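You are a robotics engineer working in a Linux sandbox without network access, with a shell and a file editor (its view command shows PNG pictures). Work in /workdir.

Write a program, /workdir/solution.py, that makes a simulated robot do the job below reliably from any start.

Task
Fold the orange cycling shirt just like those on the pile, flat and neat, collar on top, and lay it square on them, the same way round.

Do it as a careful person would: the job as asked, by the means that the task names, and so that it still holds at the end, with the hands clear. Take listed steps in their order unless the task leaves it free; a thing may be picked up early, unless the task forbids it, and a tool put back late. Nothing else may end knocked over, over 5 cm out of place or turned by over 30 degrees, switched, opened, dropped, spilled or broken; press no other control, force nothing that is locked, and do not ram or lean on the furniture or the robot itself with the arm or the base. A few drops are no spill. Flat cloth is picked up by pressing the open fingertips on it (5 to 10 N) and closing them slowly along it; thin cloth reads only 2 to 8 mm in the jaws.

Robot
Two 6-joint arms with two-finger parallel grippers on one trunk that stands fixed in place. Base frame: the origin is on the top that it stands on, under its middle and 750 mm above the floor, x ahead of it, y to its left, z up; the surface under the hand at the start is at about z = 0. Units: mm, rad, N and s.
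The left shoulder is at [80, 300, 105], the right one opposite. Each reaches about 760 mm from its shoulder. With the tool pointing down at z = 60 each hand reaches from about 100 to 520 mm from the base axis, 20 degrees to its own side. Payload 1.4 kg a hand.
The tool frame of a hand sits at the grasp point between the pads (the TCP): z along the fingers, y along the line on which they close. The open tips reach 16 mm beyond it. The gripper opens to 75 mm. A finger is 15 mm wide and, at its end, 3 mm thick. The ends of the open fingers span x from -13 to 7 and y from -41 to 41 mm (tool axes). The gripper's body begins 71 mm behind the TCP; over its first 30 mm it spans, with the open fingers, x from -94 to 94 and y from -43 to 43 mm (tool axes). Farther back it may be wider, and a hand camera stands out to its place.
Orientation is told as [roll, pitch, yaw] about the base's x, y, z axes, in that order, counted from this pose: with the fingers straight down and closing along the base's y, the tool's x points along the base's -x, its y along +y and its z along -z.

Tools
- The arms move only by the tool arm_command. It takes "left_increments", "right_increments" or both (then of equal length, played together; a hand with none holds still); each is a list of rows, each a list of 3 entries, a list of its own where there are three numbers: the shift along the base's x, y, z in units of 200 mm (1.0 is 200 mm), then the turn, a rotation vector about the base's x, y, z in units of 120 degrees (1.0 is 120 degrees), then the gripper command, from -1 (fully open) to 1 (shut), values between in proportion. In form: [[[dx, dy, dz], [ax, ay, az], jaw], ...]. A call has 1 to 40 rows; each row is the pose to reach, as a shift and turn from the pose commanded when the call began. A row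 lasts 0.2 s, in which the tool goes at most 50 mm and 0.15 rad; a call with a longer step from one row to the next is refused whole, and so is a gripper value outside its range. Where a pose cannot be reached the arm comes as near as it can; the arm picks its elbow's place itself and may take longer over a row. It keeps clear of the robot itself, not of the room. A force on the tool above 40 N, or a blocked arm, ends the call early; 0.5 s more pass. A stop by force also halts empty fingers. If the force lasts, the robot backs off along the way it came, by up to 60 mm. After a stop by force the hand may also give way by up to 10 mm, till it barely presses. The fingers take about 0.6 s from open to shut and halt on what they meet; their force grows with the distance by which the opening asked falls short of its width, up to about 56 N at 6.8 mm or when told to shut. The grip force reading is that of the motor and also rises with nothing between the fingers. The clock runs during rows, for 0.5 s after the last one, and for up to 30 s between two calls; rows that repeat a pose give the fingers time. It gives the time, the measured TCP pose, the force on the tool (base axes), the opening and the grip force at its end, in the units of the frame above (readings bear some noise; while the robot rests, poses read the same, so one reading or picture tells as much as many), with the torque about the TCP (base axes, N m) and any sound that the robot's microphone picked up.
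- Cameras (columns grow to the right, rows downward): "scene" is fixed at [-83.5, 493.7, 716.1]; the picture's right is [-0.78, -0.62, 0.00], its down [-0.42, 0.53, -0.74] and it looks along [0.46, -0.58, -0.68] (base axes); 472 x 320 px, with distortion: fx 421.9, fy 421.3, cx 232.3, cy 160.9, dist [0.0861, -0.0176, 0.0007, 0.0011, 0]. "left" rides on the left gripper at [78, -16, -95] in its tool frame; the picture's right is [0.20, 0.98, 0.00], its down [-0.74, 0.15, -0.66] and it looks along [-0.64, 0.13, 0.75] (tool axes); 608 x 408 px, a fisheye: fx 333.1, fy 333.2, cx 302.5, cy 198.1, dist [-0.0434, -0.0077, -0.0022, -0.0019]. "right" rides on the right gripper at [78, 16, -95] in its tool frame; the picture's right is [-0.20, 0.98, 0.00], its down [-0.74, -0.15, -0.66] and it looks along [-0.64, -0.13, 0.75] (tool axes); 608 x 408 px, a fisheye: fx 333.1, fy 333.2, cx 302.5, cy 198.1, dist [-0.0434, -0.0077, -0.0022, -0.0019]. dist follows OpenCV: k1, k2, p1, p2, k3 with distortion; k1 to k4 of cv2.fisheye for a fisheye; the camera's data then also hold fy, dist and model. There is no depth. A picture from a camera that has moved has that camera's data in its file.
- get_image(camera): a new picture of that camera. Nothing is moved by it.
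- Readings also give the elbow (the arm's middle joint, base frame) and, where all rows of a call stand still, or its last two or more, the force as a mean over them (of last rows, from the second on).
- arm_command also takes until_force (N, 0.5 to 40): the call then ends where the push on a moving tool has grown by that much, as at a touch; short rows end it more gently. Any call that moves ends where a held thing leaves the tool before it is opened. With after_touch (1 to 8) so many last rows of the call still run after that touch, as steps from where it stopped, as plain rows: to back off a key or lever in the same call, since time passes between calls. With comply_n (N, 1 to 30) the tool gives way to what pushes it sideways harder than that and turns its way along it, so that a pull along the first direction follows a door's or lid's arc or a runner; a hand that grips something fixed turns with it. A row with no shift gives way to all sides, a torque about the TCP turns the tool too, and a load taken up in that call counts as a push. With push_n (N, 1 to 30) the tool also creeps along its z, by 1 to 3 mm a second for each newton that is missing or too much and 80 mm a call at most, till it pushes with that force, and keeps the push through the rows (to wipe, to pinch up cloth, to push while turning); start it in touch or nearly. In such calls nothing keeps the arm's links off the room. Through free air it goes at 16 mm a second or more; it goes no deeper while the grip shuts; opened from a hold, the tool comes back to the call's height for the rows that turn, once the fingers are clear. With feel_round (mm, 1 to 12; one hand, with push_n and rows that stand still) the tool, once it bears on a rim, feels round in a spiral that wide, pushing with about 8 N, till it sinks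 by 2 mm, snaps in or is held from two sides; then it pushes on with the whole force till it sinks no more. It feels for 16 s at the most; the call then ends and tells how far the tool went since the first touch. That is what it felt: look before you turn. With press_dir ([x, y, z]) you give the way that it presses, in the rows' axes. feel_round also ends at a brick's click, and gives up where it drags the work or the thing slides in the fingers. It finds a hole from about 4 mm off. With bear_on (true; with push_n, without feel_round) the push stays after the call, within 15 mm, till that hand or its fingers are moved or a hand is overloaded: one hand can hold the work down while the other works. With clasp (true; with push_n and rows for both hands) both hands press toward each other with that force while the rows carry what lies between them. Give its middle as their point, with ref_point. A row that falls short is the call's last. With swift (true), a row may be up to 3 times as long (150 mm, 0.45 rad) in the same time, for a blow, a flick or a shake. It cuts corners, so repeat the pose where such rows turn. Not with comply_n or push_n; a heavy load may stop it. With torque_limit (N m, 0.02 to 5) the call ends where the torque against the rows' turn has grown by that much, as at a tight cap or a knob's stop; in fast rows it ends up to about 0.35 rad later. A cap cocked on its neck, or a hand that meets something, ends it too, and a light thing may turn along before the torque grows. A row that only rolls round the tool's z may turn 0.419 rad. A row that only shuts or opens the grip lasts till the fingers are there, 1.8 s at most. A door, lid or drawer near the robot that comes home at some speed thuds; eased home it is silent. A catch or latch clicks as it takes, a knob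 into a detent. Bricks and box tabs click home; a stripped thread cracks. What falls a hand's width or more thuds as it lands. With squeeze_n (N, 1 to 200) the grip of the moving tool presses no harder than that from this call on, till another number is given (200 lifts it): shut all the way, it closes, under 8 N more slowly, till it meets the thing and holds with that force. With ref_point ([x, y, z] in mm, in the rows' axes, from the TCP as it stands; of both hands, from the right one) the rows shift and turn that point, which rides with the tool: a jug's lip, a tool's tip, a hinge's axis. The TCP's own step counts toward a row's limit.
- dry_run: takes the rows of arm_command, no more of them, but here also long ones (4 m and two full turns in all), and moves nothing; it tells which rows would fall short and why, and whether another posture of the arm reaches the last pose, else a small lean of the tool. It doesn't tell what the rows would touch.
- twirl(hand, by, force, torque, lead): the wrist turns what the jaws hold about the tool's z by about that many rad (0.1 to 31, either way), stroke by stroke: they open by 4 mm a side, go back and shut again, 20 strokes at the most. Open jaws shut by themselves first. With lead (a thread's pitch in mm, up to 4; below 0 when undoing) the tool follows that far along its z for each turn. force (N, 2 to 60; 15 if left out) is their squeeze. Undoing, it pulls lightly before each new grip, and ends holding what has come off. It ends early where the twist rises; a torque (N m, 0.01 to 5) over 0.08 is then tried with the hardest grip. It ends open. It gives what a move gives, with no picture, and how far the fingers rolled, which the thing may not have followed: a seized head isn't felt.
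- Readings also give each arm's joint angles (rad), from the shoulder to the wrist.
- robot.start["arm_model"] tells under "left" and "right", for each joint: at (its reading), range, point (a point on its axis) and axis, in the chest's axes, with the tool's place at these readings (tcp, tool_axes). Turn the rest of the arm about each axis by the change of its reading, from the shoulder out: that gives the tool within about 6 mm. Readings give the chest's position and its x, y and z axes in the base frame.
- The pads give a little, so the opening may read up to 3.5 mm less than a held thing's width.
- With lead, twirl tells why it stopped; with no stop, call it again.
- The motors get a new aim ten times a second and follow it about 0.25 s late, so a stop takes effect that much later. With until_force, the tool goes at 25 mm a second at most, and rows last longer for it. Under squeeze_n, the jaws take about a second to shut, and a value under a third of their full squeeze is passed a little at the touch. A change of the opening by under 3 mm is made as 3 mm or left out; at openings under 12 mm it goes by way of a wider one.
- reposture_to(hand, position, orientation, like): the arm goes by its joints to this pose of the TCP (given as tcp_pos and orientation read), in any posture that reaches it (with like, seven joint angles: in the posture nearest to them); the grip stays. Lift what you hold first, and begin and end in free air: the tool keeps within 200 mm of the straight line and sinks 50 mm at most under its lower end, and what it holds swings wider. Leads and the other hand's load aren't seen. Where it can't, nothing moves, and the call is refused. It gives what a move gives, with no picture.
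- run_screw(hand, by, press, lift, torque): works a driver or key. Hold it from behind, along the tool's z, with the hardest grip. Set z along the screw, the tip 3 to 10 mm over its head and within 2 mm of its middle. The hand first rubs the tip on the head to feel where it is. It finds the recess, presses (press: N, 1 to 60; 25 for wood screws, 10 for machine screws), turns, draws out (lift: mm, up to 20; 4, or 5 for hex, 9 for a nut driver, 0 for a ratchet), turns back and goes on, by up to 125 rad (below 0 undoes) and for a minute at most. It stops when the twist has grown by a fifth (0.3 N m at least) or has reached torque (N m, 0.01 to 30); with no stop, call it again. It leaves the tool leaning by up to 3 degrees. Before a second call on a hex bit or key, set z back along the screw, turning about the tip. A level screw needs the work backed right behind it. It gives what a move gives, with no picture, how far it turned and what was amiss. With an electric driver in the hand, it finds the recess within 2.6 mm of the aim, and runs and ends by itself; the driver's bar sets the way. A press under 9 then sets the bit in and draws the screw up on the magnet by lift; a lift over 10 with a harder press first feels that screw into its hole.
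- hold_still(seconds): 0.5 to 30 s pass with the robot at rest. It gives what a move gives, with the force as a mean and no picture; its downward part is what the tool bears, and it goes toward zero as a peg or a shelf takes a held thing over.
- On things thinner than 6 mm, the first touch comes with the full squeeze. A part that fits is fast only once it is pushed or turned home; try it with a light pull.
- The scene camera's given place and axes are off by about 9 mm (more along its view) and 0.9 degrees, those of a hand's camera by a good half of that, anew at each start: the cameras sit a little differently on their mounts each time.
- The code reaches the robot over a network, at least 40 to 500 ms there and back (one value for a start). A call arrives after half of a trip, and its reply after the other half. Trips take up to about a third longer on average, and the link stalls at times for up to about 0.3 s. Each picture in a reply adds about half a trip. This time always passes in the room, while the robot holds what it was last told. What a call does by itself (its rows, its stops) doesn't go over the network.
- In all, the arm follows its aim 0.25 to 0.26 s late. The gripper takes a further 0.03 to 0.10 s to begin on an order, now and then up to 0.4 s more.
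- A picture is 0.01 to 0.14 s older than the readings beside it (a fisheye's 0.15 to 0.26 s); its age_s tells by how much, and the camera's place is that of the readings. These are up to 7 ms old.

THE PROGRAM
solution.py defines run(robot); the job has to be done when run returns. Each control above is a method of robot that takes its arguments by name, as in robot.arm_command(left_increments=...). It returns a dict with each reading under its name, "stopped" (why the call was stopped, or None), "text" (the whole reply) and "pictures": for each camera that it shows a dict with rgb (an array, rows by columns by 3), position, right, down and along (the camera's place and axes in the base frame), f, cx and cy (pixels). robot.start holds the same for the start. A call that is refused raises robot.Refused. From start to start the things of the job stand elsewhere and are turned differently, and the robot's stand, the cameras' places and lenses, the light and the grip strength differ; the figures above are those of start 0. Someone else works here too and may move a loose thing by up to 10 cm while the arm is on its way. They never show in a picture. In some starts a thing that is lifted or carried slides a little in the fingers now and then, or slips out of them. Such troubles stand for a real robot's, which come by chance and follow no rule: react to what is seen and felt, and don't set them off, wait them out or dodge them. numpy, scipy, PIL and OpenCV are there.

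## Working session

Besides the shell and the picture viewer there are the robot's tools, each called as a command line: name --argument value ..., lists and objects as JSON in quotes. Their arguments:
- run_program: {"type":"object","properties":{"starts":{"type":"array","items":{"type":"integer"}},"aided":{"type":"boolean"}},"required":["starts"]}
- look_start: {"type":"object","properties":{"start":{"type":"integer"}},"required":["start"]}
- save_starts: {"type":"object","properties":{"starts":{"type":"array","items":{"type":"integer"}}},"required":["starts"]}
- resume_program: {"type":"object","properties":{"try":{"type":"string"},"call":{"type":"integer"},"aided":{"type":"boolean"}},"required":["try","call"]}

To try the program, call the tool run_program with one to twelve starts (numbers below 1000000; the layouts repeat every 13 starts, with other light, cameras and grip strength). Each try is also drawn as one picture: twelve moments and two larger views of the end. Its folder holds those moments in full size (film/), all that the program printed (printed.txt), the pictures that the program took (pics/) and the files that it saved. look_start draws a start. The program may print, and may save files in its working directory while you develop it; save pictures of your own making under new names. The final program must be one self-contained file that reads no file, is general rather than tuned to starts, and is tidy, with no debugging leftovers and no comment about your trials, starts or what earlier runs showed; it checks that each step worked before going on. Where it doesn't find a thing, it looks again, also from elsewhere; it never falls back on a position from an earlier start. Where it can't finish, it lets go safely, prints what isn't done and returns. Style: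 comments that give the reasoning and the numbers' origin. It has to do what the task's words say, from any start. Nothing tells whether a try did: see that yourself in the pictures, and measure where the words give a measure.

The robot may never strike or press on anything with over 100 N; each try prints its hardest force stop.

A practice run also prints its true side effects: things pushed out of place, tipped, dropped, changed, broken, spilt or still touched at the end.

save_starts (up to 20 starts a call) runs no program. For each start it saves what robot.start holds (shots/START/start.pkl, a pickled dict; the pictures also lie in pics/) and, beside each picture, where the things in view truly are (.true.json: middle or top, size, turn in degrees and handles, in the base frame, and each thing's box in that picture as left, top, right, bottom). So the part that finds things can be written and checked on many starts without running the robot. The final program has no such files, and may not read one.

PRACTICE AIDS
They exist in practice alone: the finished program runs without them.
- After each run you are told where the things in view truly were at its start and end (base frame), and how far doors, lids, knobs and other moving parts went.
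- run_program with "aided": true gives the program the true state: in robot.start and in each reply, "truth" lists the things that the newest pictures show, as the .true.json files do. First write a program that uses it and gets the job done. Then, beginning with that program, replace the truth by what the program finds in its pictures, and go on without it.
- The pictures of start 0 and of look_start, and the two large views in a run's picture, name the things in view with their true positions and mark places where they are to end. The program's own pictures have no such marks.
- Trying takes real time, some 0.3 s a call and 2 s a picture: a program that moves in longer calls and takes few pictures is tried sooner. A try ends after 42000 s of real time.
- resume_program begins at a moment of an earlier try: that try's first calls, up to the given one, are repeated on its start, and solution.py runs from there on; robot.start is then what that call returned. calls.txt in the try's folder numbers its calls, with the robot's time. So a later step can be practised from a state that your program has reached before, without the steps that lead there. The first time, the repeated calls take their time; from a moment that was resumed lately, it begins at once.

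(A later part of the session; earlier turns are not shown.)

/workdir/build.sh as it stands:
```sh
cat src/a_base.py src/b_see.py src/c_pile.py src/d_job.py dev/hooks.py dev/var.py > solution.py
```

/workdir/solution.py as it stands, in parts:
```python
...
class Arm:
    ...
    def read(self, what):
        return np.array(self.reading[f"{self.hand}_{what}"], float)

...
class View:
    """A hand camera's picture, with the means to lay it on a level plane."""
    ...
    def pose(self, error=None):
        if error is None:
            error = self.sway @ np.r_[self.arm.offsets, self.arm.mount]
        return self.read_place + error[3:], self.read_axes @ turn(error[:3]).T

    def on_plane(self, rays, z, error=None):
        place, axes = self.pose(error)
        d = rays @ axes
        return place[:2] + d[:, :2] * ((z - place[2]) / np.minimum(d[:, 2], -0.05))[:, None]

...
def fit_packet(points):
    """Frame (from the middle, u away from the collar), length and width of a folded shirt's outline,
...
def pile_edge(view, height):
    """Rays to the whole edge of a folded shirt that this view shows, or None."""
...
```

```bash
cd /workdir; cat dev/hooks.py; cat dev/fk.sh; cat dev/fake.py; cat dev/mont.py; cat dev/gaps.py
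```

```text
# ======================= development only =======================
import warnings; warnings.simplefilter('ignore')
import time as _time, pickle as _pickle, traceback as _tb
_S = dict(n=0, t0=_time.time(), views=[], job=None)
def _log(*a):
    with open('log.txt', 'a') as f: print(*a, file=f)
def _top(view, frame, z, ur, vr, res=1.0):
    U, V = np.meshgrid(np.arange(*ur, res), np.arange(*vr, res), indexing='ij')
    xy = frame.world(np.stack([U, V], -1)); c, A = view.pose()
    uv = project(view.lens, (np.dstack([xy, np.full(U.shape, z)]) - c) @ A.T).astype(np.float32)
    im = cv2.remap(np.ascontiguousarray(view.rgb[:, :, ::-1]), uv[..., 0], uv[..., 1], cv2.INTER_CUBIC)
    for u in range(-200, 600, 50):
        for v in range(-300, 301, 50):
            cv2.circle(im, (int((v - vr[0]) / res), int((u - ur[0]) / res)), 1, (255, 0, 0) if u and v else (0, 160, 0), -1)
    return im
def _save(im, tag):
    _S['n'] += 1; cv2.imwrite(f"v{_S['n']:02d}_{tag}.jpg", im, [1, 93])
def _keep(tag, view, frame):
    _S['views'].append(dict(tag=tag, hand=view.arm.hand, lens=view.lens, pose=view.pose(), shut=view.shut, origin=frame.origin, angle=frame.angle))
    _pickle.dump(_S['views'], open('views.pkl', 'wb'))
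_S['moves'] = []
def _detail(w):
    A, B = w
    for qa, qb in zip(w[A], w[B]):
        (pa, Ta), (pb, Tb) = A.tip(qa), B.tip(qb); v = unit(pa - pb); g0 = (np.zeros(3), 0, np.zeros(3))
        sa, sb = A.misfit(qa, g0, 0)[1], B.misfit(qb, g0, 0)[1]
        g = np.linalg.norm(sa[:, None] - sb, axis=-1) - A.RADII[:, None] - A.RADII
        d = lambda T: '%3.0f/%3.0f cam%4.1f' % (np.degrees(np.arcsin(T[:, 2] @ v)), np.degrees(np.arcsin(T[:2, 2] @ -normal(v))), T[:, 0] @ v)
        _log('  PLANDETAIL', np.round(pa), np.round(pb), 'sep %.0f gap %.0f' % (np.linalg.norm(pa - pb), g.min()), np.unravel_index(g.argmin(), g.shape)[0], np.unravel_index(g.argmin(), g.shape)[1], d(Ta), d(Tb), np.round(qa, 1), np.round(qb, 1))
    return True
def note(what, *a):
    r = np.round; job = _S['job']
    if what in ('hover', 'shut', 'pinched', 'apex', 'laid'):
        if what == 'pinched': _log('GAP', job.stage, *[x.read('finger_gap') for x in a])
        if what in SNAP.get(job.stage, ()):
            for arm in a:
                v = arm.picture(); _keep(what, v, job.frame); _save(v.rgb[:, :, ::-1], job.stage + '_' + what + arm.hand[0])
            if what in ('apex', 'laid') and job.stage in SCENE: _save(job.robot.get_image(camera='scene')['pictures']['scene']['rgb'][:, :, ::-1], job.stage + '_' + what + 'S')
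    elif what == 'moved':
        arm, rows, aim, o = a; tip, tool = arm.tip(); err = arm.read_pose()[0] - aim[0]; R = arm.reading
        _S['moves'].append(dict(hand=arm.hand, aim=aim, q=arm.posture() - arm.offsets, F=arm.read('wrist_force'), T=arm.read('wrist_torque'), o=o, text=R.get('text'), n=len(rows)))
        _pickle.dump(_S['moves'], open('moves.pkl', 'wb'))
        _log(f" t={R['time']:.1f} {arm.hand[0]} n={len(rows)} tip {r(tip)} err {r(err)} lean {np.degrees(np.arccos(-tool[2,2])):.0f} hd {np.degrees(bearing(tool[:,1])):.0f} F {arm.read('wrist_force')} gap {arm.read('finger_gap')} q {r(arm.posture(),1)}", 'sw' if o else '', R['stopped'] or '', 'SHORT '+R['text'].split('arm can:')[1].split(chr(10))[0][:110] if 'arm can:' in R.get('text','') else '')
        if R['stopped'] and 'held thing' not in R['stopped']: print('stop', job.stage, R['stopped'][15:70])
    elif what == 'plan' and len(a[0]) == 2: _detail(a[0]); _log('PLAN lr', round(a[1], 1))
    elif what == 'plan':
        _log('PLAN', ''.join(x.hand[0] for x in a[0]), round(a[1], 1))
        for arm, way in a[0].items():
            for q in way: tip, T = arm.tip(q); _log('  PLANDETAIL', r(tip), 'reach %.0f lean %.0f hd %.0f' % (arm.reach(tip[:2]), np.degrees(np.arccos(-T[2, 2])), np.degrees(bearing(T[:, 1]))), r(q, 2))
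    elif what == 'calibrated': _log('CAL', r(job.frame.origin), r(np.degrees(job.frame.angle), 1), r(job.shirt.corner), r(a[1], 2), [r(np.degrees(x.offsets), 1) for x in job.arms])
    elif what == 'pile': p = job.pile; _log('PILE', r(p.frame.origin), r(np.degrees(p.frame.angle), 1), r(p.length), r(p.width), p.height); a[1:] and _keep(what, a[1], p.frame)
    elif what == 'table': _save(np.clip(job.table.margins*1.5+(job.table.margins>0)*60,0,255).astype(np.uint8)[::-1,::-1].repeat(2,0).repeat(2,1), 'table')
    elif what == 'watch':
        _log('WATCH', a[1].arm.hand, r(job.frame.origin), r(np.degrees(job.frame.angle), 1), r(a[2], 2)); _keep(what, a[1], job.frame)
        _save(_top(a[1], job.frame, 6, (-50, 470), (-190, 190)), 'top')
    elif what == 'packet':
        p = job.packet; _log('PACKET', a[1].arm.hand, r(p.frame.origin), r(np.degrees(p.frame.angle), 1), r(p.length), r(p.width)); _keep(what, a[1], p.frame)
        if not p.height: _save(_top(a[1], p.frame, 12, (-160, 160), (-150, 150), .7), 'pack')
        else: _save(_top(a[1], job.pile.frame, 52, (-160, 160), (-150, 150), .7), 'final')
    elif what == 'final':
        _keep(what, a[1], job.pile.frame); _save(_top(a[1], job.pile.frame, 55, (-160, 160), (-150, 150), .7), 'final')
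    else: _log(what.upper(), *[r(x, 2) if isinstance(x, (np.ndarray, float)) else x for x in a])
def _staged(name):
    fn = getattr(Job, name)
    def g(self, *a, **k):
        self.stage = name; _log('==', name); out = fn(self, *a, **k)
        if out is False and name != 'tuck_in': _log('FAILED', name)
        return out
    setattr(Job, name, g)
for _n in ('survey', 'fold_sleeve', 'slide', 'fold_in_half', 'lay', 'push_pile'): _staged(_n)
_init = Job.__init__
def _init2(self, robot): _init(self, robot); _S['job'] = self
Job.__init__ = _init2
_run = run
def run(robot):
    if 'truth' in robot.start:
        neck = [t for t in robot.start['truth'] if 'orange' in t['name']][0]['neck']
        key = {78: 0, 94: 1 if neck[1] > 20 else 3, 71: 2, 301: 4, 268: 5, 293: 6, 75: 7, 82: 8, 86: 9, 290: 10, 273: 11, 291: 12}[int(neck[0])]
        P.update(VARIANTS.get(key, {})); _log('VARIANT', VARIANTS.get(key))
    try: _run(robot)
    except Exception: _log(_tb.format_exc()); print(_tb.format_exc()[-120:])
    _log('real', round(_time.time() - _S['t0']))
#!/bin/sh
# usage: fk.sh a b ... : runs the stand-in robot on these starts, two at a time; logs in /tmp/fk_N
for s in "$@"; do echo $s; done | xargs -P2 -I{} sh -c 'sed "s#/tmp/fk#/tmp/fk_{}#g" /workdir/dev/fake.py > /tmp/fake_{}.py; OMP_NUM_THREADS=1 OPENBLAS_NUM_THREADS=1 python3 /tmp/fake_{}.py {} 2>&1 | uniq -w 22 | tail -12'
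"""A stand-in robot: ideal arms, and flat drawings of ideal folds. Catches crashes and unreachable rows."""
import pickle,json,sys,time,os
os.makedirs('/tmp/fk',exist_ok=True); src=open('/workdir/solution.py').read()
exec(open('/workdir/dev/lib.py').read())
os.chdir('/tmp/fk')
class Fake:
    class Refused(Exception): pass
    def __init__(s,i,G):
        s.G=G
        s.start=pickle.load(open(f'/workdir/shots/{i}/start.pkl','rb'))
        s.start['truth']=t=json.load(open(f'/workdir/shots/{i}/pics/000_scene.true.json'))['things']
        c=np.array(t[0]['own_corners'])[:,:2]; n=np.array(t[0]['neck'][:2])
        s.frame=G['Frame'](n,G['bearing']((c[0]+c[1])/2-n)); s.pile=G['Frame'](t[1]['centre'][:2],np.radians(t[1]['yaw']-90))
        s.r={k:v for k,v in s.start.items() if k!='arm_model'}
        s.k={h:Kin(s.start,h) for h in('left','right')}
        s.c={h:[np.array(s.r[h+'_tcp_pos']),rpy(s.r[h+'_orientation'])] for h in s.k}
        s.q={h:s.k[h].q0.copy() for h in s.k}; s.pinches=0; s.cam={}
        for h in s.k:
            p=s.start['pictures'][h]; R=s.c[h][1]; s.cam[h]=(cam_axes(p)@R,R.T@(p['position']-s.c[h][0]))
        for h in s.k: s.start['pictures'][h]=s.get_image(h)['pictures'][h]
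    def arm_command(s,left_increments=None,right_increments=None,swift=False,push_n=None,**kw):
        s.r=dict(s.r); n=0; tr={}
        for h,rows in(('left',left_increments),('right',right_increments)):
            if not rows: continue
            assert len(rows)<=40; n=len(rows)
            p0,Q0=s.c[h]; pl,Ql=p0,Q0
            for d,a,j in rows:
                p=p0+200*np.array(d); Q=rotv(np.array(a)*2*np.pi/3)@Q0; m=3 if swift else 1
                assert np.linalg.norm(p-pl)<=50*m and np.linalg.norm(logr(Q@Ql.T))<=.15*m,('step',p-pl,logr(Q@Ql.T))
                assert -1<=j<=1
                q,e=s.k[h].ik(p,Q,s.q[h],margin=0)
                if e>1: print('   !!! unreachable',h,np.round(p),round(e,1),np.round(q,2))
                if swift and p[2]<30: print('   !!! low swift',h,np.round(p))
                s.q[h]=q; pl,Ql=p,Q; tr.setdefault(h,[]).append(q)
            
            s.c[h]=[p,Q]
            s.r[h+'_tcp_pos']=list(p); s.r[h+'_orientation']=list(Rot.from_matrix(Q@R0).as_euler('xyz'))
            s.r[h+'_joint angles']=list(np.insert(s.q[h],2,0)); s.r[h+'_finger_gap']=max(2.5,(1-j)*37.5)
            s.r[h+'_wrist_force']=[0,0,6.0 if push_n else 0]; s.r['stopped']=None
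        if '_S' in s.G and s.G['_S']['job']:
            J=s.G['_S']['job'].arms; gl=(np.zeros(3),0,np.zeros(3))
            for i in range(n):
                sp=[a.misfit(tr[a.hand][i] if a.hand in tr else s.q[a.hand],gl,0)[1] for a in J]
                g=(np.linalg.norm(sp[0][:,None]-sp[1],axis=-1)-J[0].RADII[:,None]-J[0].RADII).min()
                if g<18: print('   !!! arms close',round(g),s.G['_S']['job'].stage,i,n,swift)
        s.r['time']+=.2*n+.8+(1 if push_n else 0)
        return s.r
    def dry_run(s,**k): return {'text':'x'}
    def hold_still(s,seconds): return s.r
    def get_image(s,camera):
        s.r['time']+=.4; G=s.G
        pic=dict(s.start['pictures'][camera])
        if camera!='scene':
            p,R=s.c[camera]; A=s.cam[camera][0]@R.T
            pic.update(position=p+R@s.cam[camera][1],right=A[0],down=A[1],along=A[2])
            im=np.full((408,608,3),50,np.uint8)
            def draw(fr,poly,z,col):
                P=fr.world(G['along_line'](np.vstack([poly,poly[:1]]),5))
                cv2.fillPoly(im,[np.round(project0(pic,np.c_[P,np.full(len(P),z)])*8).astype(np.int32)],col,cv2.LINE_AA,3)
            yy,xx=np.mgrid[:408,:608]; d=G['unproject'](pic,np.c_[xx.ravel(),yy.ravel()][::1].astype(float))@A if not hasattr(s,'ray'+camera) else getattr(s,'ray'+camera)@A
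            setattr(s,'ray'+camera,d@A.T); X=pic['position'][:2]+d[:,:2]*(-pic['position'][2]/np.minimum(d[:,2:],-.01))
            ok=(X[:,0]<545)&(X[:,0]>-100) if s.frame.origin[1]>-200 else (X.sum(1)<600)&(X[:,0]-X[:,1]<1100)
            for b in ((0,0),(60,300),(60,-300)): ok&=np.hypot(*(X-b).T)>(45 if b[1]==0 else 70)
            im[ok.reshape(408,608)]=215
            cut=G['Shirt'].CUT; k=s.pinches
            def half(sl,co,L=433): return cut if not sl else np.vstack([cut[:5],[(5,92)]+([(L,80)] if co else [(300,97),(433,100)])])
            def both(a,b): return np.vstack([a[::-1],b[1:]*[1,-1]])
            pk=both(half(1,1,208),half(1,1,208))
            job=G['_S']['job'] if '_S' in G else None
            draw(job.pile.frame if job and job.table else s.pile,pk-[96,0],32,(60,130,200))
            log=open('log.txt').read() if os.path.exists('log.txt') else ''
            fr=job.frame if job and job.frame and 'fold_sleeve' in log else s.frame
            k=log.count('GAP fold_sleeve'); c=0; k=min(k,2) if k!=1 or True else k
            if job and job.packet: draw(job.packet.frame,pk-[96,0],job.packet.height+9,(235,120,50))
            else: draw(fr,both(half(k>0,c>0),half(k>1,c>1)),3,(235,120,50))
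            pic['rgb']=im
        return {'pictures':{camera:pic},'truth':s.start['truth'],'stopped':None,'text':'taken'}
for i in map(int,sys.argv[1:]):
    os.system('rm -f /tmp/fk/*'); G={}; exec(compile(src,'solution.py','exec'),G)
    t=time.process_time(); f=Fake(i,G); G['run'](f)
    L=open('log.txt').read().split('\n') if os.path.exists('log.txt') else []
    print('start',i,'sim %.0f cpu %.1f'%(f.r['time'],time.process_time()-t),' '.join(l[5:].replace(' ','') if l.startswith('PLAN') else l for l in L if l.startswith(('PLAN ','GOAL'))))
exec(open('/workdir/dev/viz.py').read())
# usage: mont.py run starts(comma) pattern(comma) scale [cols]
run=sys.argv[1]; starts=sys.argv[2].split(','); pats=sys.argv[3].split(','); sc=float(sys.argv[4])
rows=[]
for s in starts:
    fs=sorted(f for p in pats for f in glob.glob(f'/workdir/runs/{run}_start{s}/v*{p}.jpg'))
    rows.append([lab(cv2.resize(cv2.imread(f),None,fx=sc,fy=sc,interpolation=cv2.INTER_AREA),s+' '+os.path.basename(f)[1:-4]) for f in fs])
if len(sys.argv)>5: n=int(sys.argv[5]); ims=sum(rows,[])
else:
    n=max(map(len,rows)); b=np.zeros((10,10,3),np.uint8); ims=sum([r+[b]*(n-len(r)) for r in rows],[])
m=tile(ims,n); cv2.imwrite('/workdir/dev/m.png',m); print(m.shape)
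import glob,re,sys,numpy as np
for run in sys.argv[1].split(','):
  for f in sorted(glob.glob(f'runs/{run}_start*/log.txt')):
    L=open(f).read().split('\n'); out=[]
    var=[l for l in L if l.startswith('VARIANT')]
    for i,l in enumerate(L):
        if l.startswith('GAP') and l.split()[1] in sys.argv[2].split(','):
            n=len(l.split())-2; ms=[m for m in L[max(0,i-14):i] if m.startswith(' t=')][-2*n:-n]
            s=''
            for m,g in zip(ms,l.split()[2:]):
                h=m.split()[1]; tip=np.array(re.search(r'tip \[(.*?)\]',m).group(1).split(),float); lean=re.search(r'lean (\d+)',m).group(1)
                s+=' %s(%d,%d,%d) r%d L%s g%s'%(h,*tip,np.hypot(tip[0]-80,tip[1]-(300 if h=='l' else -300)),lean,g)
            out.append(l.split()[1][-4:]+s)
    print(f[5:-8], 'hem' if var and "'hem'" in var[0] else '', ' | '.join(out))
```

```bash
cd /workdir; cat > /tmp/ph.py <<'E'
import pickle,glob,re
src=open('/workdir/solution.py').read(); G={}; exec(compile(src,'s','exec'),G); globals().update(G)
class A: pass
def mk(v):
    w=View.__new__(View); w.rgb=v['lens']['rgb']; w.lens=v['lens']; w.arm=A(); w.arm.hand=v['hand']; w.shut=v['shut']; w.pose=lambda e=None,p=v['pose']:p; return w
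for f in sorted(glob.glob('/workdir/runs/01[2-5]_start*/views.pkl')):
    L=open(f.replace('views.pkl','log.txt')).read()
    m=re.search(r'CAL .*?\] \S+ \[(.*?)\]',L); ln=float(m.group(1).split()[0])
    out=[]
    for v in pickle.load(open(f,'rb')):
        if v['tag']!='pile': continue
        w=mk(v); rays=pile_edge(w,30)
        if rays is None: continue
        eye=w.pose()[0][2]; fp=fit_packet(w.on_plane(rays,0))
        out.append('%.0f(eye %.0f L32 %.0f W %.0f)'%(eye+10-eye*((ln*450/433)/2-5)/fp[1],eye,*fit_packet(w.on_plane(rays,32))[1:3]))
    print(f[14:-10],ln,*out)
E
python3 /tmp/ph.py; grep -h "^PILE" runs/01[2-5]_start*/log.txt | awk '{print $NF}' | sort | uniq -c
```

```text
012_start0 435.0
012_start1 434.0
012_start10 436.0
012_start12 431.0
012_start2 435.0
012_start3 435.0
012_start4 433.0
012_start5 432.0
012_start6 437.0
012_start7 435.0
012_start8 435.0
012_start9 436.0
013_start0 435.0
013_start1 434.0
013_start10 436.0
013_start12 431.0
013_start2 435.0
013_start3 435.0
013_start4 434.0
013_start5 432.0
013_start6 437.0
013_start7 435.0
013_start8 435.0
013_start9 437.0
015_start0 435.0
015_start1 434.0
015_start10 436.0
015_start12 431.0
015_start2 435.0
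015_start3 435.0
015_start4 433.0
015_start5 432.0
015_start6 437.0
015_start7 435.0
015_start8 435.0
015_start9 437.0
     78 42.0
```

```bash
cd /workdir; for i in 0 1 2 3 4 5 6 7 8 9 10 11 12; do python3 -c "
import json
t=json.load(open('shots/$i/pics/000_scene.true.json'))['things']
print($i,[(x['name'],x.get('centre'),x.get('size'),x.get('yaw')) for x in t])"; done
```

```text
0 [('orange cycling shirt', [280.0, -11.0, 2.0], None, None), ('folded blue shirt', [341.0, 448.0, 31.0], [189.0, 229.0, 21.0], 63.0), ('folded yellow shirt', [337.0, 455.0, 10.0], [189.0, 229.0, 21.0], 60.0)]
1 [('orange cycling shirt', [297.0, 34.0, 2.0], None, None), ('folded blue shirt', [287.0, 499.0, 31.0], [189.0, 229.0, 21.0], 101.0), ('folded yellow shirt', [273.0, 498.0, 10.0], [189.0, 229.0, 21.0], 99.0)]
2 [('orange cycling shirt', [274.0, -3.0, 2.0], None, None), ('folded blue shirt', [323.0, 481.0, 31.0], [189.0, 229.0, 21.0], 121.0), ('folded yellow shirt', [310.0, 486.0, 10.0], [189.0, 229.0, 21.0], 118.0)]
3 [('orange cycling shirt', [297.0, 11.0, 2.0], None, None), ('folded blue shirt', [295.0, 458.0, 31.0], [189.0, 229.0, 21.0], 63.0), ('folded yellow shirt', [292.0, 465.0, 10.0], [189.0, 229.0, 21.0], 60.0)]
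4 [('orange cycling shirt', [429.0, -236.0, 2.0], None, None), ('folded blue shirt', [285.0, 125.0, 31.0], [189.0, 229.0, 21.0], 130.0), ('folded yellow shirt', [269.0, 127.0, 10.0], [189.0, 229.0, 21.0], 128.0)]
5 [('orange cycling shirt', [410.0, -261.0, 2.0], None, None), ('folded blue shirt', [271.0, 107.0, 31.0], [189.0, 229.0, 21.0], 139.0), ('folded yellow shirt', [258.0, 101.0, 10.0], [189.0, 229.0, 21.0], 136.0)]
6 [('orange cycling shirt', [468.0, -263.0, 2.0], None, None), ('folded blue shirt', [270.0, 106.0, 31.0], [189.0, 229.0, 21.0], 137.0), ('folded yellow shirt', [257.0, 103.0, 10.0], [189.0, 229.0, 21.0], 135.0)]
7 [('orange cycling shirt', [278.0, -9.0, 2.0], None, None), ('folded blue shirt', [282.0, 479.0, 31.0], [189.0, 229.0, 21.0], 66.0), ('folded yellow shirt', [277.0, 485.0, 10.0], [189.0, 229.0, 21.0], 64.0)]
8 [('orange cycling shirt', [284.0, -15.0, 2.0], None, None), ('folded blue shirt', [338.0, 400.0, 31.0], [189.0, 229.0, 21.0], 86.0), ('folded yellow shirt', [328.0, 412.0, 10.0], [189.0, 229.0, 21.0], 83.0)]
9 [('orange cycling shirt', [288.0, 51.0, 2.0], None, None), ('folded blue shirt', [333.0, 397.0, 31.0], [189.0, 229.0, 21.0], 85.0), ('folded yellow shirt', [323.0, 410.0, 10.0], [189.0, 229.0, 21.0], 83.0)]
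10 [('orange cycling shirt', [448.0, -278.0, 2.0], None, None), ('folded blue shirt', [266.0, 142.0, 31.0], [189.0, 229.0, 21.0], 139.0), ('folded yellow shirt', [253.0, 136.0, 10.0], [189.0, 229.0, 21.0], 136.0)]
11 [('orange cycling shirt', [431.0, -251.0, 2.0], None, None), ('folded blue shirt', [240.0, 99.0, 31.0], [189.0, 229.0, 21.0], 129.0), ('folded yellow shirt', [224.0, 103.0, 10.0], [189.0, 229.0, 21.0], 126.0)]
12 [('orange cycling shirt', [420.0, -245.0, 2.0], None, None), ('folded blue shirt', [284.0, 119.0, 31.0], [189.0, 229.0, 21.0], 134.0), ('folded yellow shirt', [270.0, 119.0, 10.0], [189.0, 229.0, 21.0], 132.0)]
```

```bash
cd /workdir; grep -h "^PILE" runs/01[2-5]_start*/log.txt | awk '{print $(NF-2), $(NF-1)}' | sort | uniq -c | sort -k2n | tr '\n' ';'; echo; sh dev/fk.sh 1 2 3 5 6 7 8 9 10 11 12
```

```text
      3 216.0 173.0;      2 217.0 174.0;      5 217.0 175.0;      1 218.0 175.0;      2 219.0 176.0;      6 219.0 180.0;      7 219.0 177.0;      2 220.0 179.0;      3 220.0 176.0;      6 220.0 178.0;      6 220.0 180.0;     18 220.0 177.0;      7 221.0 178.0;     10 221.0 177.0;
start 1 sim 206 cpu 20.0 l11.3 r0.0 GOAL [92.63 35.19] -0.78 31.1 [72.63  5.19] -0.78 6.83 lr17.2 GOAL [ 400. -160.] 180.0 36.78 r0.0 GOAL [  3. 120.  -1.] [302.99 380.31] 4.26 l4.7 GOAL [  3. 270.   0.] [323.78 111.32] 4.34 l0.0 lr37.3 GOAL [  1. 390.   0.] [294.07 500.34] 4.35 l12.4
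start 2 sim 196 cpu 20.3 l11.2 l15.2 GOAL [68.17  3.36] -1.22 2.5 [68.17  3.36] -1.22 2.5 lr16.6 GOAL [ 400. -160.] 180.0 35.17 r0.0 GOAL [  3. 330.  -3.] [337.47 164.43] -25.63 l0.0 lr30.0 GOAL [  1. 330.   3.] [322.69 481.28] 31.04 l0.0
start 5 sim 169 cpu 16.6 r0.0 r0.0 GOAL [ 268.9  -398.55] 46.26 265.92 [ 170.16 -285.8 ] 36.26 74.04 r0.0 lr23.8 GOAL [ 410. -110.] 205.0 26.72 r0.0 lr13.6
start 3 sim 219 cpu 18.8 l9.5 r0.0 GOAL [91.75  2.11] 2.7 29.59 [ 71.75 -17.89] 2.7 6.78 lr19.3 GOAL [ 400. -160.] 180.0 35.69 r0.0 GOAL [ 0. 40.  0.] [330.5  439.77] -26.79 l0.0 GOAL [  3. 360.   2.] [292.85  89.8 ] 14.58 l12.9 lr30.1 GOAL [  1. 360.  -2.] [329.24 440.46] -26.6 l15.1 GOAL [ 2. 40.  0.] [292.65 458.49] -26.66 l11.3
start 6 sim 175 cpu 15.2 r0.0 r20.7 GOAL [ 313.07 -399.64] 37.47 522.78 [ 150.57 -271.77] 32.47 70.87 r0.0 lr21.6 GOAL [ 410. -110.] 205.0 25.74 r0.0 lr13.7
start 7 sim 221 cpu 17.5 l8.8 r15.0 GOAL [70.85 -6.59] -0.61 4.96 [70.85  3.41] -0.61 3.7 lr16.7 GOAL [ 400. -160.] 180.0 34.65 r0.0 GOAL [ 0. 40.  0.] [317.47 462.  ] -24.02 l0.0 GOAL [  3. 360.   2.] [296.12 109.98] 17.22 l13.4 lr38.8 GOAL [  1. 360.  -2.] [315.98 461.85] -24.0 l13.1 GOAL [ 2. 40.  0.] [279.12 477.29] -24.08 l10.2
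start 8 sim 194 cpu 18.9 l6.7 r4.4 GOAL [ 80.6  -32.82] 5.88 17.04 [ 69.31 -11.04] 0.88 8.94 lr16.9 GOAL [ 400. -160.] 180.0 33.58 r0.0 GOAL [  3. 330.   0.] [314.01  71.87] -3.89 l0.0 lr19.9 GOAL [  1. 330.   0.] [335.54 402.38] -3.75 l14.4
start 9 sim 193 cpu 19.5 l8.9 l0.0 GOAL [83.93 68.74] -3.97 27.64 [73.93 38.74] -3.97 6.79 lr17.4 GOAL [ 400. -160.] 180.0 38.88 r0.0 GOAL [  3. 330.   0.] [303.35  69.08] -4.95 l0.0 lr24.1 GOAL [  1. 330.   0.] [331.97 399.11] -4.98 l13.6
start 10 sim 169 cpu 18.9 r0.0 r5.2 GOAL [ 288.93 -399.16] 38.58 438.51 [ 156.09 -281.53] 33.58 65.97 r0.0 lr22.1 GOAL [ 380. -110.] 210.0 21.01 r0.0 lr13.7
start 11 sim 175 cpu 19.3 r0.0 r0.0 GOAL [ 270.48 -374.5 ] 38.89 333.55 [ 160.48 -274.5 ] 38.89 60.77 r0.0 lr23.3 GOAL [ 380. -110.] 210.0 16.03 r0.0 lr13.6
start 12 sim 173 cpu 23.6 r0.0 r0.0 GOAL [ 289.61 -399.4 ] 50.86 268.68 [ 154.81 -281.95] 35.86 66.55 r0.0 lr22.1 GOAL [ 390. -130.] 200.0 23.81 r0.0 lr13.7
```

```bash
cd /workdir; cat > dev/var.py <<'E'
SNAP=dict(fold_in_half=('pinched','apex','laid'), lay=('pinched','apex','laid')); SCENE=('fold_in_half','lay')
VARIANTS={0:dict(),4:dict(),2:dict(hem_short=36),10:dict(hem_short=36),
 1:dict(hem_across=True,stop=True),5:dict(hem_across=True),
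 3:dict(fold_inset=26,stop=True),6:dict(fold_inset=26),
 11:dict(strip_press=210,spread=5),12:dict(strip_press=285,fold_in=14),
 8:dict(lay_back=28),9:dict(hem_inset=26,fold_inset=14,stop=True)}
E
sh build.sh; sh dev/fk.sh 0 | cut -c1-200
```

```text
start 0 sim 200 cpu 19.5 l1.9 l21.7 GOAL [78.26  8.54] -7.58 34.15 [76.33 26.82] -2.58 14.59 lr19.9 GOAL [ 400. -160.] 180.0 33.71 r0.0 GOAL [  3. 360.   2.] [302.68  98.35] 14.26 l15.5 lr33.8 GOAL [ 
```

run_program --starts '[0,1,2,3,4,5,6,8,9,10,11,12]' --aided true

```text
start 0: the program ran to its end; ended at 243 s after 141 calls; force stops 0; side effects: none; picture: runs/016_start0/film.png
truly, at the start (base frame, mm): orange cycling shirt middle [280.0, -11.0, 2.0], its own corners (two of the hem, then the upper outer ends) [[526.0, 133.0, 2.0], [495.0, -199.0, 2.0], [143.0, -252.0, 3.0], [189.0, 251.0, 3.0]], the middle of its top edge [78.0, 8.0, 2.0], 100% lying open; folded blue shirt middle [341.0, 448.0, 31.0], turned 63.0 degrees; folded yellow shirt middle [337.0, 455.0, 10.0], turned 60.0 degrees
truly, at the end (base frame, mm): orange cycling shirt middle [358.0, 458.0, 53.0], its own corners (two of the hem, then the upper outer ends) [[269.0, 423.0, 46.0], [344.0, 538.0, 46.0], [285.0, 457.0, 43.0], [328.0, 536.0, 50.0]], the middle of its top edge [239.0, 521.0, 41.0], 32% lying open; folded yellow shirt middle [326.0, 431.0, 10.0], turned 60.0 degrees

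start 1: the program ran to its end; ended at 268 s after 147 calls; force stops 0; side effects: shirt pile was pushed out of place; picture: runs/016_start1/film.png
truly, at the start (base frame, mm): orange cycling shirt middle [297.0, 34.0, 2.0], its own corners (two of the hem, then the upper outer ends) [[529.0, 200.0, 2.0], [528.0, -133.0, 2.0], [182.0, -218.0, 3.0], [183.0, 287.0, 3.0]], the middle of its top edge [94.0, 34.0, 2.0], 100% lying open; folded blue shirt middle [287.0, 499.0, 31.0], turned 101.0 degrees; folded yellow shirt middle [273.0, 498.0, 10.0], turned 99.0 degrees
truly, at the end (base frame, mm): orange cycling shirt middle [310.0, 90.0, 54.0], its own corners (two of the hem, then the upper outer ends) [[242.0, 62.0, 45.0], [241.0, 141.0, 44.0], [238.0, 70.0, 43.0], [229.0, 124.0, 53.0]], the middle of its top edge [200.0, 90.0, 24.0], 30% lying open; folded blue shirt middle [322.0, 91.0, 31.0], turned 87.0 degrees; folded yellow shirt middle [312.0, 95.0, 10.0], turned 85.0 degrees
truly, parts that move: olive e-bike rear brake lever turns from 0 (shut) to 24 (open) degrees: -0 at the start, -0 to -0 on the way, -0 at the end

start 2: the program ran to its end; ended at 310 s after 148 calls; force stops 0; side effects: none; picture: runs/016_start2/film.png
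truly, at the start (base frame, mm): orange cycling shirt middle [274.0, -3.0, 2.0], its own corners (two of the hem, then the upper outer ends) [[509.0, 159.0, 2.0], [502.0, -174.0, 2.0], [154.0, -253.0, 3.0], [164.0, 252.0, 3.0]], the middle of its top edge [71.0, 1.0, 2.0], 100% lying open; folded blue shirt middle [323.0, 481.0, 31.0], turned 121.0 degrees; folded yellow shirt middle [310.0, 486.0, 10.0], turned 118.0 degrees
truly, at the end (base frame, mm): orange cycling shirt middle [319.0, 472.0, 55.0], its own corners (two of the hem, then the upper outer ends) [[285.0, 393.0, 45.0], [228.0, 530.0, 32.0], [262.0, 424.0, 43.0], [248.0, 460.0, 50.0]], the middle of its top edge [220.0, 403.0, 43.0], 31% lying open

start 3: the program ran to its end; ended at 210 s after 123 calls; force stops 0; side effects: shirt pile was pushed out of place; picture: runs/016_start3/film.png
truly, at the start (base frame, mm): orange cycling shirt middle [297.0, 11.0, 2.0], its own corners (two of the hem, then the upper outer ends) [[521.0, 187.0, 2.0], [535.0, -146.0, 2.0], [193.0, -246.0, 3.0], [172.0, 258.0, 3.0]], the middle of its top edge [94.0, 2.0, 2.0], 100% lying open; folded blue shirt middle [295.0, 458.0, 31.0], turned 63.0 degrees; folded yellow shirt middle [292.0, 465.0, 10.0], turned 60.0 degrees
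truly, at the end (base frame, mm): orange cycling shirt middle [326.0, 97.0, 55.0], its own corners (two of the hem, then the upper outer ends) [[275.0, 18.0, 51.0], [231.0, 130.0, 57.0], [307.0, 35.0, 59.0], [271.0, 135.0, 65.0]], the middle of its top edge [222.0, 63.0, 43.0], 28% lying open; folded blue shirt middle [318.0, 93.0, 31.0], turned 110.0 degrees; folded yellow shirt middle [303.0, 91.0, 10.0], turned 108.0 degrees
truly, parts that move: olive e-bike rear brake lever turns from 0 (shut) to 24 (open) degrees: -0 at the start, -0 to -0 on the way, -0 at the end

start 4: the program ran to its end; ended at 151 s after 79 calls; force stops 1, the hardest at 42 N; side effects: none; picture: runs/016_start4/film.png
truly, at the start (base frame, mm): orange cycling shirt middle [429.0, -236.0, 2.0], its own corners (two of the hem, then the upper outer ends) [[448.0, 49.0, 2.0], [705.0, -163.0, 2.0], [552.0, -485.0, 3.0], [162.0, -165.0, 3.0]], the middle of its top edge [301.0, -393.0, 2.0], 100% lying open; folded blue shirt middle [285.0, 125.0, 31.0], turned 130.0 degrees; folded yellow shirt middle [269.0, 127.0, 10.0], turned 128.0 degrees
truly, at the end (base frame, mm): orange cycling shirt middle [351.0, -160.0, 9.0], its own corners (two of the hem, then the upper outer ends) [[486.0, -9.0, 6.0], [458.0, -59.0, 16.0], [238.0, -213.0, 20.0], [350.0, -280.0, 11.0]], the middle of its top edge [236.0, -308.0, 2.0], 43% lying open; folded blue shirt middle [278.0, 143.0, 31.0], turned 147.0 degrees; folded yellow shirt middle [270.0, 130.0, 10.0], turned 131.0 degrees
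truly, parts that move: olive e-bike rear brake lever turns from 0 (shut) to 24 (open) degrees: -0 at the start, -0 to -0 on the way, -0 at the end
stop fold_in_half 4 (right hand): the force on the tool passed its limit 
stop fold_in_half 4 (right hand): the force on the tool passed its limit 
Not done: the right arm was stopped on its way (the right hand fell short)

start 5: the program ran to its end; ended at 208 s after 116 calls; force stops 0; side effects: none; picture: runs/016_start5/film.png
truly, at the start (base frame, mm): orange cycling shirt middle [410.0, -261.0, 2.0], its own corners (two of the hem, then the upper outer ends) [[453.0, 22.0, 2.0], [691.0, -211.0, 2.0], [510.0, -519.0, 3.0], [149.0, -166.0, 3.0]], the middle of its top edge [268.0, -405.0, 2.0], 100% lying open; folded blue shirt middle [271.0, 107.0, 31.0], turned 139.0 degrees; folded yellow shirt middle [258.0, 101.0, 10.0], turned 136.0 degrees
truly, at the end (base frame, mm): orange cycling shirt middle [278.0, 128.0, 53.0], its own corners (two of the hem, then the upper outer ends) [[303.0, 34.0, 46.0], [150.0, 121.0, 53.0], [298.0, 54.0, 55.0], [207.0, 90.0, 51.0]], the middle of its top edge [248.0, 13.0, 43.0], 31% lying open; folded blue shirt middle [264.0, 119.0, 31.0], turned 152.0 degrees
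truly, parts that move: olive e-bike rear brake lever turns from 0 (shut) to 24 (open) degrees: -0 at the start, -0 to -0 on the way, -0 at the end
Not done: the cloth is out of the two hands' reach

start 6: the program ran to its end; ended at 249 s after 132 calls; force stops 0; side effects: none; picture: runs/016_start6/film.png
truly, at the start (base frame, mm): orange cycling shirt middle [468.0, -263.0, 2.0], its own corners (two of the hem, then the upper outer ends) [[584.0, -2.0, 2.0], [752.0, -290.0, 2.0], [497.0, -537.0, 2.0], [241.0, -103.0, 3.0]], the middle of its top edge [293.0, -365.0, 2.0], 100% lying open; folded blue shirt middle [270.0, 106.0, 31.0], turned 137.0 degrees; folded yellow shirt middle [257.0, 103.0, 10.0], turned 135.0 degrees
truly, at the end (base frame, mm): orange cycling shirt middle [271.0, 138.0, 53.0], its own corners (two of the hem, then the upper outer ends) [[289.0, 70.0, 44.0], [155.0, 173.0, 8.0], [286.0, 57.0, 48.0], [194.0, 148.0, 52.0]], the middle of its top edge [180.0, 39.0, 43.0], 30% lying open; olive e-bike rear brake lever middle [9.0, -475.0, 332.0], turned to -0.0 degrees (shut 0.0, open 24.0); folded blue shirt middle [270.0, 107.0, 31.0], turned 137.0 degrees; folded yellow shirt middle [257.0, 103.0, 10.0], turned 135.0 degrees
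truly, parts that move: olive e-bike rear brake lever turns from 0 (shut) to 24 (open) degrees: -0 at the start, -0 to -0 on the way, -0 at the end

start 8: the program ran to its end; ended at 261 s after 163 calls; force stops 0; side effects: none; picture: runs/016_start8/film.png
truly, at the start (base frame, mm): orange cycling shirt middle [284.0, -15.0, 2.0], its own corners (two of the hem, then the upper outer ends) [[499.0, 173.0, 2.0], [530.0, -159.0, 2.0], [193.0, -277.0, 3.0], [146.0, 226.0, 3.0]], the middle of its top edge [82.0, -34.0, 2.0], 100% lying open; folded blue shirt middle [338.0, 400.0, 31.0], turned 86.0 degrees; folded yellow shirt middle [328.0, 412.0, 10.0], turned 83.0 degrees
truly, at the end (base frame, mm): orange cycling shirt middle [344.0, 403.0, 52.0], its own corners (two of the hem, then the upper outer ends) [[260.0, 347.0, 44.0], [275.0, 500.0, 44.0], [271.0, 392.0, 48.0], [267.0, 426.0, 50.0]], the middle of its top edge [230.0, 405.0, 29.0], 32% lying open; folded blue shirt middle [352.0, 409.0, 31.0], turned 87.0 degrees
truly, parts that move: olive e-bike rear brake lever turns from 0 (shut) to 24 (open) degrees: -0 at the start, -0 to -0 on the way, -0 at the end

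start 9: the program ran to its end; ended at 215 s after 130 calls; force stops 0; side effects: shirt pile was pushed out of place; picture: runs/016_start9/film.png
truly, at the start (base frame, mm): orange cycling shirt middle [288.0, 51.0, 2.0], its own corners (two of the hem, then the upper outer ends) [[530.0, 202.0, 2.0], [508.0, -130.0, 2.0], [156.0, -193.0, 3.0], [190.0, 311.0, 3.0]], the middle of its top edge [86.0, 65.0, 2.0], 100% lying open; folded blue shirt middle [333.0, 397.0, 31.0], turned 85.0 degrees; folded yellow shirt middle [323.0, 410.0, 10.0], turned 83.0 degrees
truly, at the end (base frame, mm): orange cycling shirt middle [340.0, 82.0, 52.0], its own corners (two of the hem, then the upper outer ends) [[270.0, 28.0, 49.0], [298.0, 187.0, 13.0], [270.0, 39.0, 50.0], [273.0, 137.0, 50.0]], the middle of its top edge [207.0, 77.0, 43.0], 32% lying open; folded blue shirt middle [311.0, 78.0, 31.0], turned 91.0 degrees; folded yellow shirt middle [300.0, 81.0, 10.0], turned 88.0 degrees
truly, parts that move: olive e-bike rear brake lever turns from 0 (shut) to 24 (open) degrees: -0 at the start, -0 to -0 on the way, -0 at the end

start 10: the program ran to its end; ended at 212 s after 125 calls; force stops 0; side effects: none; picture: runs/016_start10/film.png
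truly, at the start (base frame, mm): orange cycling shirt middle [448.0, -278.0, 2.0], its own corners (two of the hem, then the upper outer ends) [[526.0, -3.0, 2.0], [733.0, -264.0, 2.0], [516.0, -546.0, 3.0], [202.0, -151.0, 3.0]], the middle of its top edge [290.0, -404.0, 2.0], 100% lying open; folded blue shirt middle [266.0, 142.0, 31.0], turned 139.0 degrees; folded yellow shirt middle [253.0, 136.0, 10.0], turned 136.0 degrees
truly, at the end (base frame, mm): orange cycling shirt middle [241.0, 163.0, 54.0], its own corners (two of the hem, then the upper outer ends) [[258.0, 85.0, 50.0], [166.0, 205.0, 46.0], [228.0, 93.0, 43.0], [157.0, 130.0, 56.0]], the middle of its top edge [162.0, 43.0, 34.0], 33% lying open; olive e-bike rear brake lever middle [9.0, -475.0, 332.0], turned to -0.0 degrees (shut 0.0, open 24.0); folded blue shirt middle [222.0, 157.0, 31.0], turned 133.0 degrees
truly, parts that move: olive e-bike rear brake lever turns from 0 (shut) to 24 (open) degrees: -0 at the start, -0 to -0 on the way, -0 at the end
Not done: the cloth is out of the two hands' reach

start 11: the program ran to its end; ended at 238 s after 147 calls; force stops 0; side effects: none; picture: runs/016_start11/film.png
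truly, at the start (base frame, mm): orange cycling shirt middle [431.0, -251.0, 2.0], its own corners (two of the hem, then the upper outer ends) [[508.0, 24.0, 2.0], [716.0, -235.0, 2.0], [500.0, -519.0, 3.0], [184.0, -126.0, 3.0]], the middle of its top edge [273.0, -378.0, 2.0], 100% lying open; folded blue shirt middle [240.0, 99.0, 31.0], turned 129.0 degrees; folded yellow shirt middle [224.0, 103.0, 10.0], turned 126.0 degrees
truly, at the end (base frame, mm): orange cycling shirt middle [279.0, 102.0, 55.0], its own corners (two of the hem, then the upper outer ends) [[279.0, 36.0, 51.0], [224.0, 159.0, 45.0], [228.0, 50.0, 43.0], [184.0, 97.0, 49.0]], the middle of its top edge [157.0, 30.0, 48.0], 29% lying open; folded blue shirt middle [240.0, 99.0, 31.0], turned 129.0 degrees; folded yellow shirt middle [224.0, 103.0, 10.0], turned 126.0 degrees
truly, parts that move: olive e-bike rear brake lever turns from 0 (shut) to 24 (open) degrees: -0 at the start, -0 to -0 on the way, -0 at the end

start 12: the program ran to its end; ended at 149 s after 81 calls; force stops 0; side effects: shirt pile was pushed out of place; picture: runs/016_start12/film.png
truly, at the start (base frame, mm): orange cycling shirt middle [420.0, -245.0, 2.0], its own corners (two of the hem, then the upper outer ends) [[440.0, 39.0, 2.0], [696.0, -173.0, 2.0], [542.0, -494.0, 3.0], [153.0, -173.0, 3.0]], the middle of its top edge [291.0, -401.0, 2.0], 100% lying open; folded blue shirt middle [284.0, 119.0, 31.0], turned 134.0 degrees; folded yellow shirt middle [270.0, 119.0, 10.0], turned 132.0 degrees
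truly, at the end (base frame, mm): orange cycling shirt middle [336.0, -209.0, 13.0], its own corners (two of the hem, then the upper outer ends) [[306.0, -244.0, 23.0], [371.0, -279.0, 32.0], [243.0, -217.0, 19.0], [348.0, -301.0, 8.0]], the middle of its top edge [241.0, -314.0, 2.0], 31% lying open; folded blue shirt middle [256.0, 184.0, 31.0], turned 140.0 degrees; folded yellow shirt middle [253.0, 169.0, 10.0], turned 141.0 degrees
truly, parts that move: olive e-bike rear brake lever turns from 0 (shut) to 24 (open) degrees: -0 at the start, -0 to -0 on the way, -0 at the end
stop fold_in_half 1 (left hand): the arm was blocked (hand on the other a
stop fold_in_half 1 (left hand): the arm was blocked (hand on the other a
Not done: the cloth is out of the two hands' reach
```

```bash
cd /workdir; python3 dev/mont.py 016 0,1,2,3,5,6,8,9,10,11 final 0.62 6; for s in 0 1 2 3 4 5 6 8 9 10 11 12; do echo "--- $s"; grep -E "^(VARIANT|GAP|FAILED|MISFIT|PACKET|STOPPED|real|STRIP)" runs/016_start$s/log.txt | cut -c1-150; done
```

```text
(1144, 1608, 3)
--- 0
VARIANT {}
GAP fold_sleeve 3.2
GAP fold_sleeve 2.8
STRIP [89.12 15.  ] -5.69 [414.04  -9.44] -0.03 72.97 40
GAP fold_in_half 2.0 2.2
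PACKET left [219.   5.] -4.3 242.0 184.0
PACKET right [ 393. -176.] 170.8 240.0 184.0
GAP lay 6.5 6.7
PACKET left [326.  92.] 21.9 251.0 194.0
MISFIT [-13. -15.  16.  16.] [-14. -15.  -5.   9.  12.  -3.] [ 1.11 -3.48] -0.02
PACKET left [307. 212.] -4.0 252.0 193.0
PACKET left [397. 437.] -39.9 252.0 194.0
PACKET left [348. 467.] -31.2 250.0 194.0
real 3243
--- 1
VARIANT {'hem_across': True, 'stop': True}
GAP fold_sleeve 3.1
GAP fold_sleeve 3.6
STRIP [100.81  63.58] -6.5 [413.86   7.25] 0.04 65.15 50
GAP fold_in_half 2.0 3.4
PACKET left [219.  43.] -13.9 236.0 175.0
PACKET right [ 393. -167.] 195.3 237.0 172.0
GAP lay 7.0 4.2
PACKET left [312.  96.] 354.2 232.0 183.0
MISFIT [-10.  -0.  -5.   1.] [ 4.  9.  8. 21. 19.  2.] [-6.57 10.4 ] -0.04
GAP lay 5.3 6.4
PACKET left [303.  85.] 357.4 230.0 188.0
MISFIT [-20. -20.  -9. -11.] [-18.  -4.   5.  13.   4.  -5.] [-14.85  -1.04] 0.02
real 3593
--- 2
VARIANT {'hem_short': 36}
GAP fold_sleeve 2.8
GAP fold_sleeve 3.2
STRIP [73.12  2.89] -1.75 [414.42   2.5 ] 0.0 67.03 50
GAP fold_in_half 2.8 3.2
PACKET left [199.  -9.] -8.4 234.0 176.0
PACKET right [ 404. -177.] 170.8 231.0 176.0
GAP lay 6.4 6.0
PACKET left [339. 186.] 335.8 241.0 193.0
MISFIT [-12. -13.   3.   7.] [-2.  4.  6. 26. 27. -2.] [-4.07 10.68] -0.08
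GAP lay 4.8 5.6
PACKET left [337. 185.] 337.5 240.0 196.0
MISFIT [-17. -15.   2.   7.] [-9.  1.  6. 29. 24. -1.] [-5.47  9.56] -0.05
PACKET left [308. 469.] 389.6 240.0 197.0
real 3915
--- 3
VARIANT {'fold_inset': 26, 'stop': True}
GAP fold_sleeve 2.7
GAP fold_sleeve 2.7
STRIP [94.69  5.66] 2.7 [415.56  -3.26] -0.02 75.21 20
GAP fold_in_half 2.4 3.6
PACKET left [194.   7.] -0.3 218.0 186.0
PACKET right [ 399. -181.] 164.7 215.0 183.0
GAP lay 7.2 6.0
PACKET left [321.  96.] 18.4 225.0 193.0
MISFIT [-8. -2.  1. -1.] [-7. -6. -5. 12. 10.  3.] [-1.98  0.69] -0.03
real 3050
--- 4
VARIANT {}
GAP fold_sleeve 2.7
GAP fold_sleeve 2.7
STRIP [ 273.08 -363.13] 71.41 [399.21 -73.44] -0.19 46.29 70
GAP fold_in_half 2.0 2.3
STOPPED the right hand fell short 7
STOPPED the right hand fell short 7
STOPPED stopped in row 4 (right hand): the force on the tool passed its limit at 42 N (the readings are from after the stop) (hand on the other arm); 
FAILED fold_in_half
real 2275
--- 5
VARIANT {'hem_across': True}
GAP fold_sleeve 3.1
GAP fold_sleeve 3.1
STRIP [ 237.33 -362.7 ] 64.68 [392.77 -80.29] -0.41 73.95 80
GAP fold_in_half 3.3 3.7
PACKET right [ 288. -215.] 58.7 226.0 185.0
PACKET right [488. -68.] 204.3 224.0 185.0
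GAP lay 5.3 7.3
PACKET left [279. 120.] 72.8 232.0 206.0
MISFIT [ 4. -7. 10.  7.] [-23. -24.  -7. -18.  29.   8.] [ 2.84 -3.53] 0.19
real 3177
--- 6
VARIANT {'fold_inset': 26}
GAP fold_sleeve 2.4
FAILED fold_sleeve
GAP fold_sleeve 2.9
STRIP [ 180.52 -322.24] 42.04 [417.53 -26.2 ] -0.09 76.94 70
GAP fold_in_half 2.9 2.2
PACKET right [ 275. -198.] 39.3 235.0 190.0
PACKET right [ 404. -101.] 190.4 243.0 186.0
GAP lay 4.6 5.7
PACKET left [252. 139.] 45.7 254.0 180.0
MISFIT [-0. -5. 28. 18.] [21.  8. 22. 19. 38. 15.] [ 8.86 21.07] -0.04
FAILED lay
real 3221
--- 8
VARIANT {'lay_back': 28}
GAP fold_sleeve 2.8
GAP fold_sleeve 2.8
STRIP [ 86.63 -32.97] 6.36 [415.14  -3.49] -0.01 69.18 50
GAP fold_in_half 2.9 1.8
PACKET left [230. -11.] 3.0 232.0 178.0
PACKET right [ 402. -173.] 176.1 231.0 176.0
GAP lay 6.1 6.0
PACKET left [316. 114.] 2.1 234.0 197.0
MISFIT [-14.  -4.   4.   4.] [-5.  1.  6. 21. 29.  9.] [-3.36 10.72] -0.01
GAP lay 6.2 5.0
PACKET left [311.  98.] 1.8 234.0 207.0
MISFIT [-17. -18.  -6.  -1.] [-32. -18. -11.  20.  12.  -5.] [-9.6  -5.45] -0.01
PACKET left [322. 229.] -10.2 234.0 208.0
PACKET left [336. 430.] -4.3 229.0 207.0
PACKET left [339. 407.] -1.8 231.0 206.0
real 3447
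--- 9
VARIANT {'hem_inset': 26, 'fold_inset': 14, 'stop': True}
GAP fold_sleeve 2.9
GAP fold_sleeve 3.1
STRIP [91.88 53.9 ] -2.44 [417.67   2.05] 0.0 67.44 50
GAP fold_in_half 2.7 3.4
PACKET left [232.  60.] -14.2 234.0 189.0
PACKET right [ 398. -176.] 185.6 236.0 190.0
GAP lay 4.8 6.5
PACKET right [312.  86.] 8.6 257.0 197.0
MISFIT [-15.  -2.  10.  23.] [-3. -2. -3.  4. 32. 18.] [1.76 6.47] 0.09
GAP lay 1.4 6.6
FAILED lay
real 3112
--- 10
VARIANT {'hem_short': 36}
GAP fold_sleeve 3.7
GAP fold_sleeve 2.9
STRIP [ 254.41 -337.95] 73.48 [399.28 -77.17] -0.11 31.22 80
GAP fold_in_half 3.5 1.8
PACKET right [ 279. -213.] 72.9 256.0 168.0
PACKET right [ 423. -194.] 145.2 258.0 167.0
GAP lay 6.2 7.2
STOPPED the right hand fell short 11
PACKET left [238. 150.] 53.6 260.0 192.0
MISFIT [-10. -21.  24.  16.] [-24. -22. -10. -18.   0.  10.] [  1.14 -11.27] 0.19
real 3099
--- 11
VARIANT {'strip_press': 210, 'spread': 5}
GAP fold_sleeve 3.2
FAILED fold_sleeve
GAP fold_sleeve 2.9
STRIP [ 153.01 -292.71] 38.6 [417.21 -32.68] -0.03 49.44 60
GAP fold_in_half 0.0 2.9
FAILED fold_in_half
STRIP [ 149.15 -293.77] 38.52 [416.81 -26.16] 0.02 42.15 70
GAP fold_in_half 2.6 2.9
PACKET right [ 282. -208.] 50.6 254.0 172.0
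PACKET right [ 468. -108.] 175.8 264.0 174.0
GAP lay 4.2 4.8
PACKET left [278.  70.] 36.9 270.0 179.0
MISFIT [-18.   2.  24.  26.] [-12. -18. -20. -11. -15. -25.] [  7.58 -16.95] -0.09
FAILED lay
real 3150
--- 12
VARIANT {'strip_press': 285, 'fold_in': 14}
GAP fold_sleeve 2.8
GAP fold_sleeve 3.1
STRIP [ 317.83 -394.34] 82.72 [394.34 -79.96] -0.43 66.35 90
GAP fold_in_half 3.5 2.8
STOPPED the left hand fell short 6
STOPPED the right hand fell short 7
STOPPED the right hand fell short 7
STOPPED the right hand fell short 7
FAILED fold_in_half
STRIP [ 246.65 -314.06] 47.07 [361.5  183.09] 0.61 -187.33 10
real 2298
```

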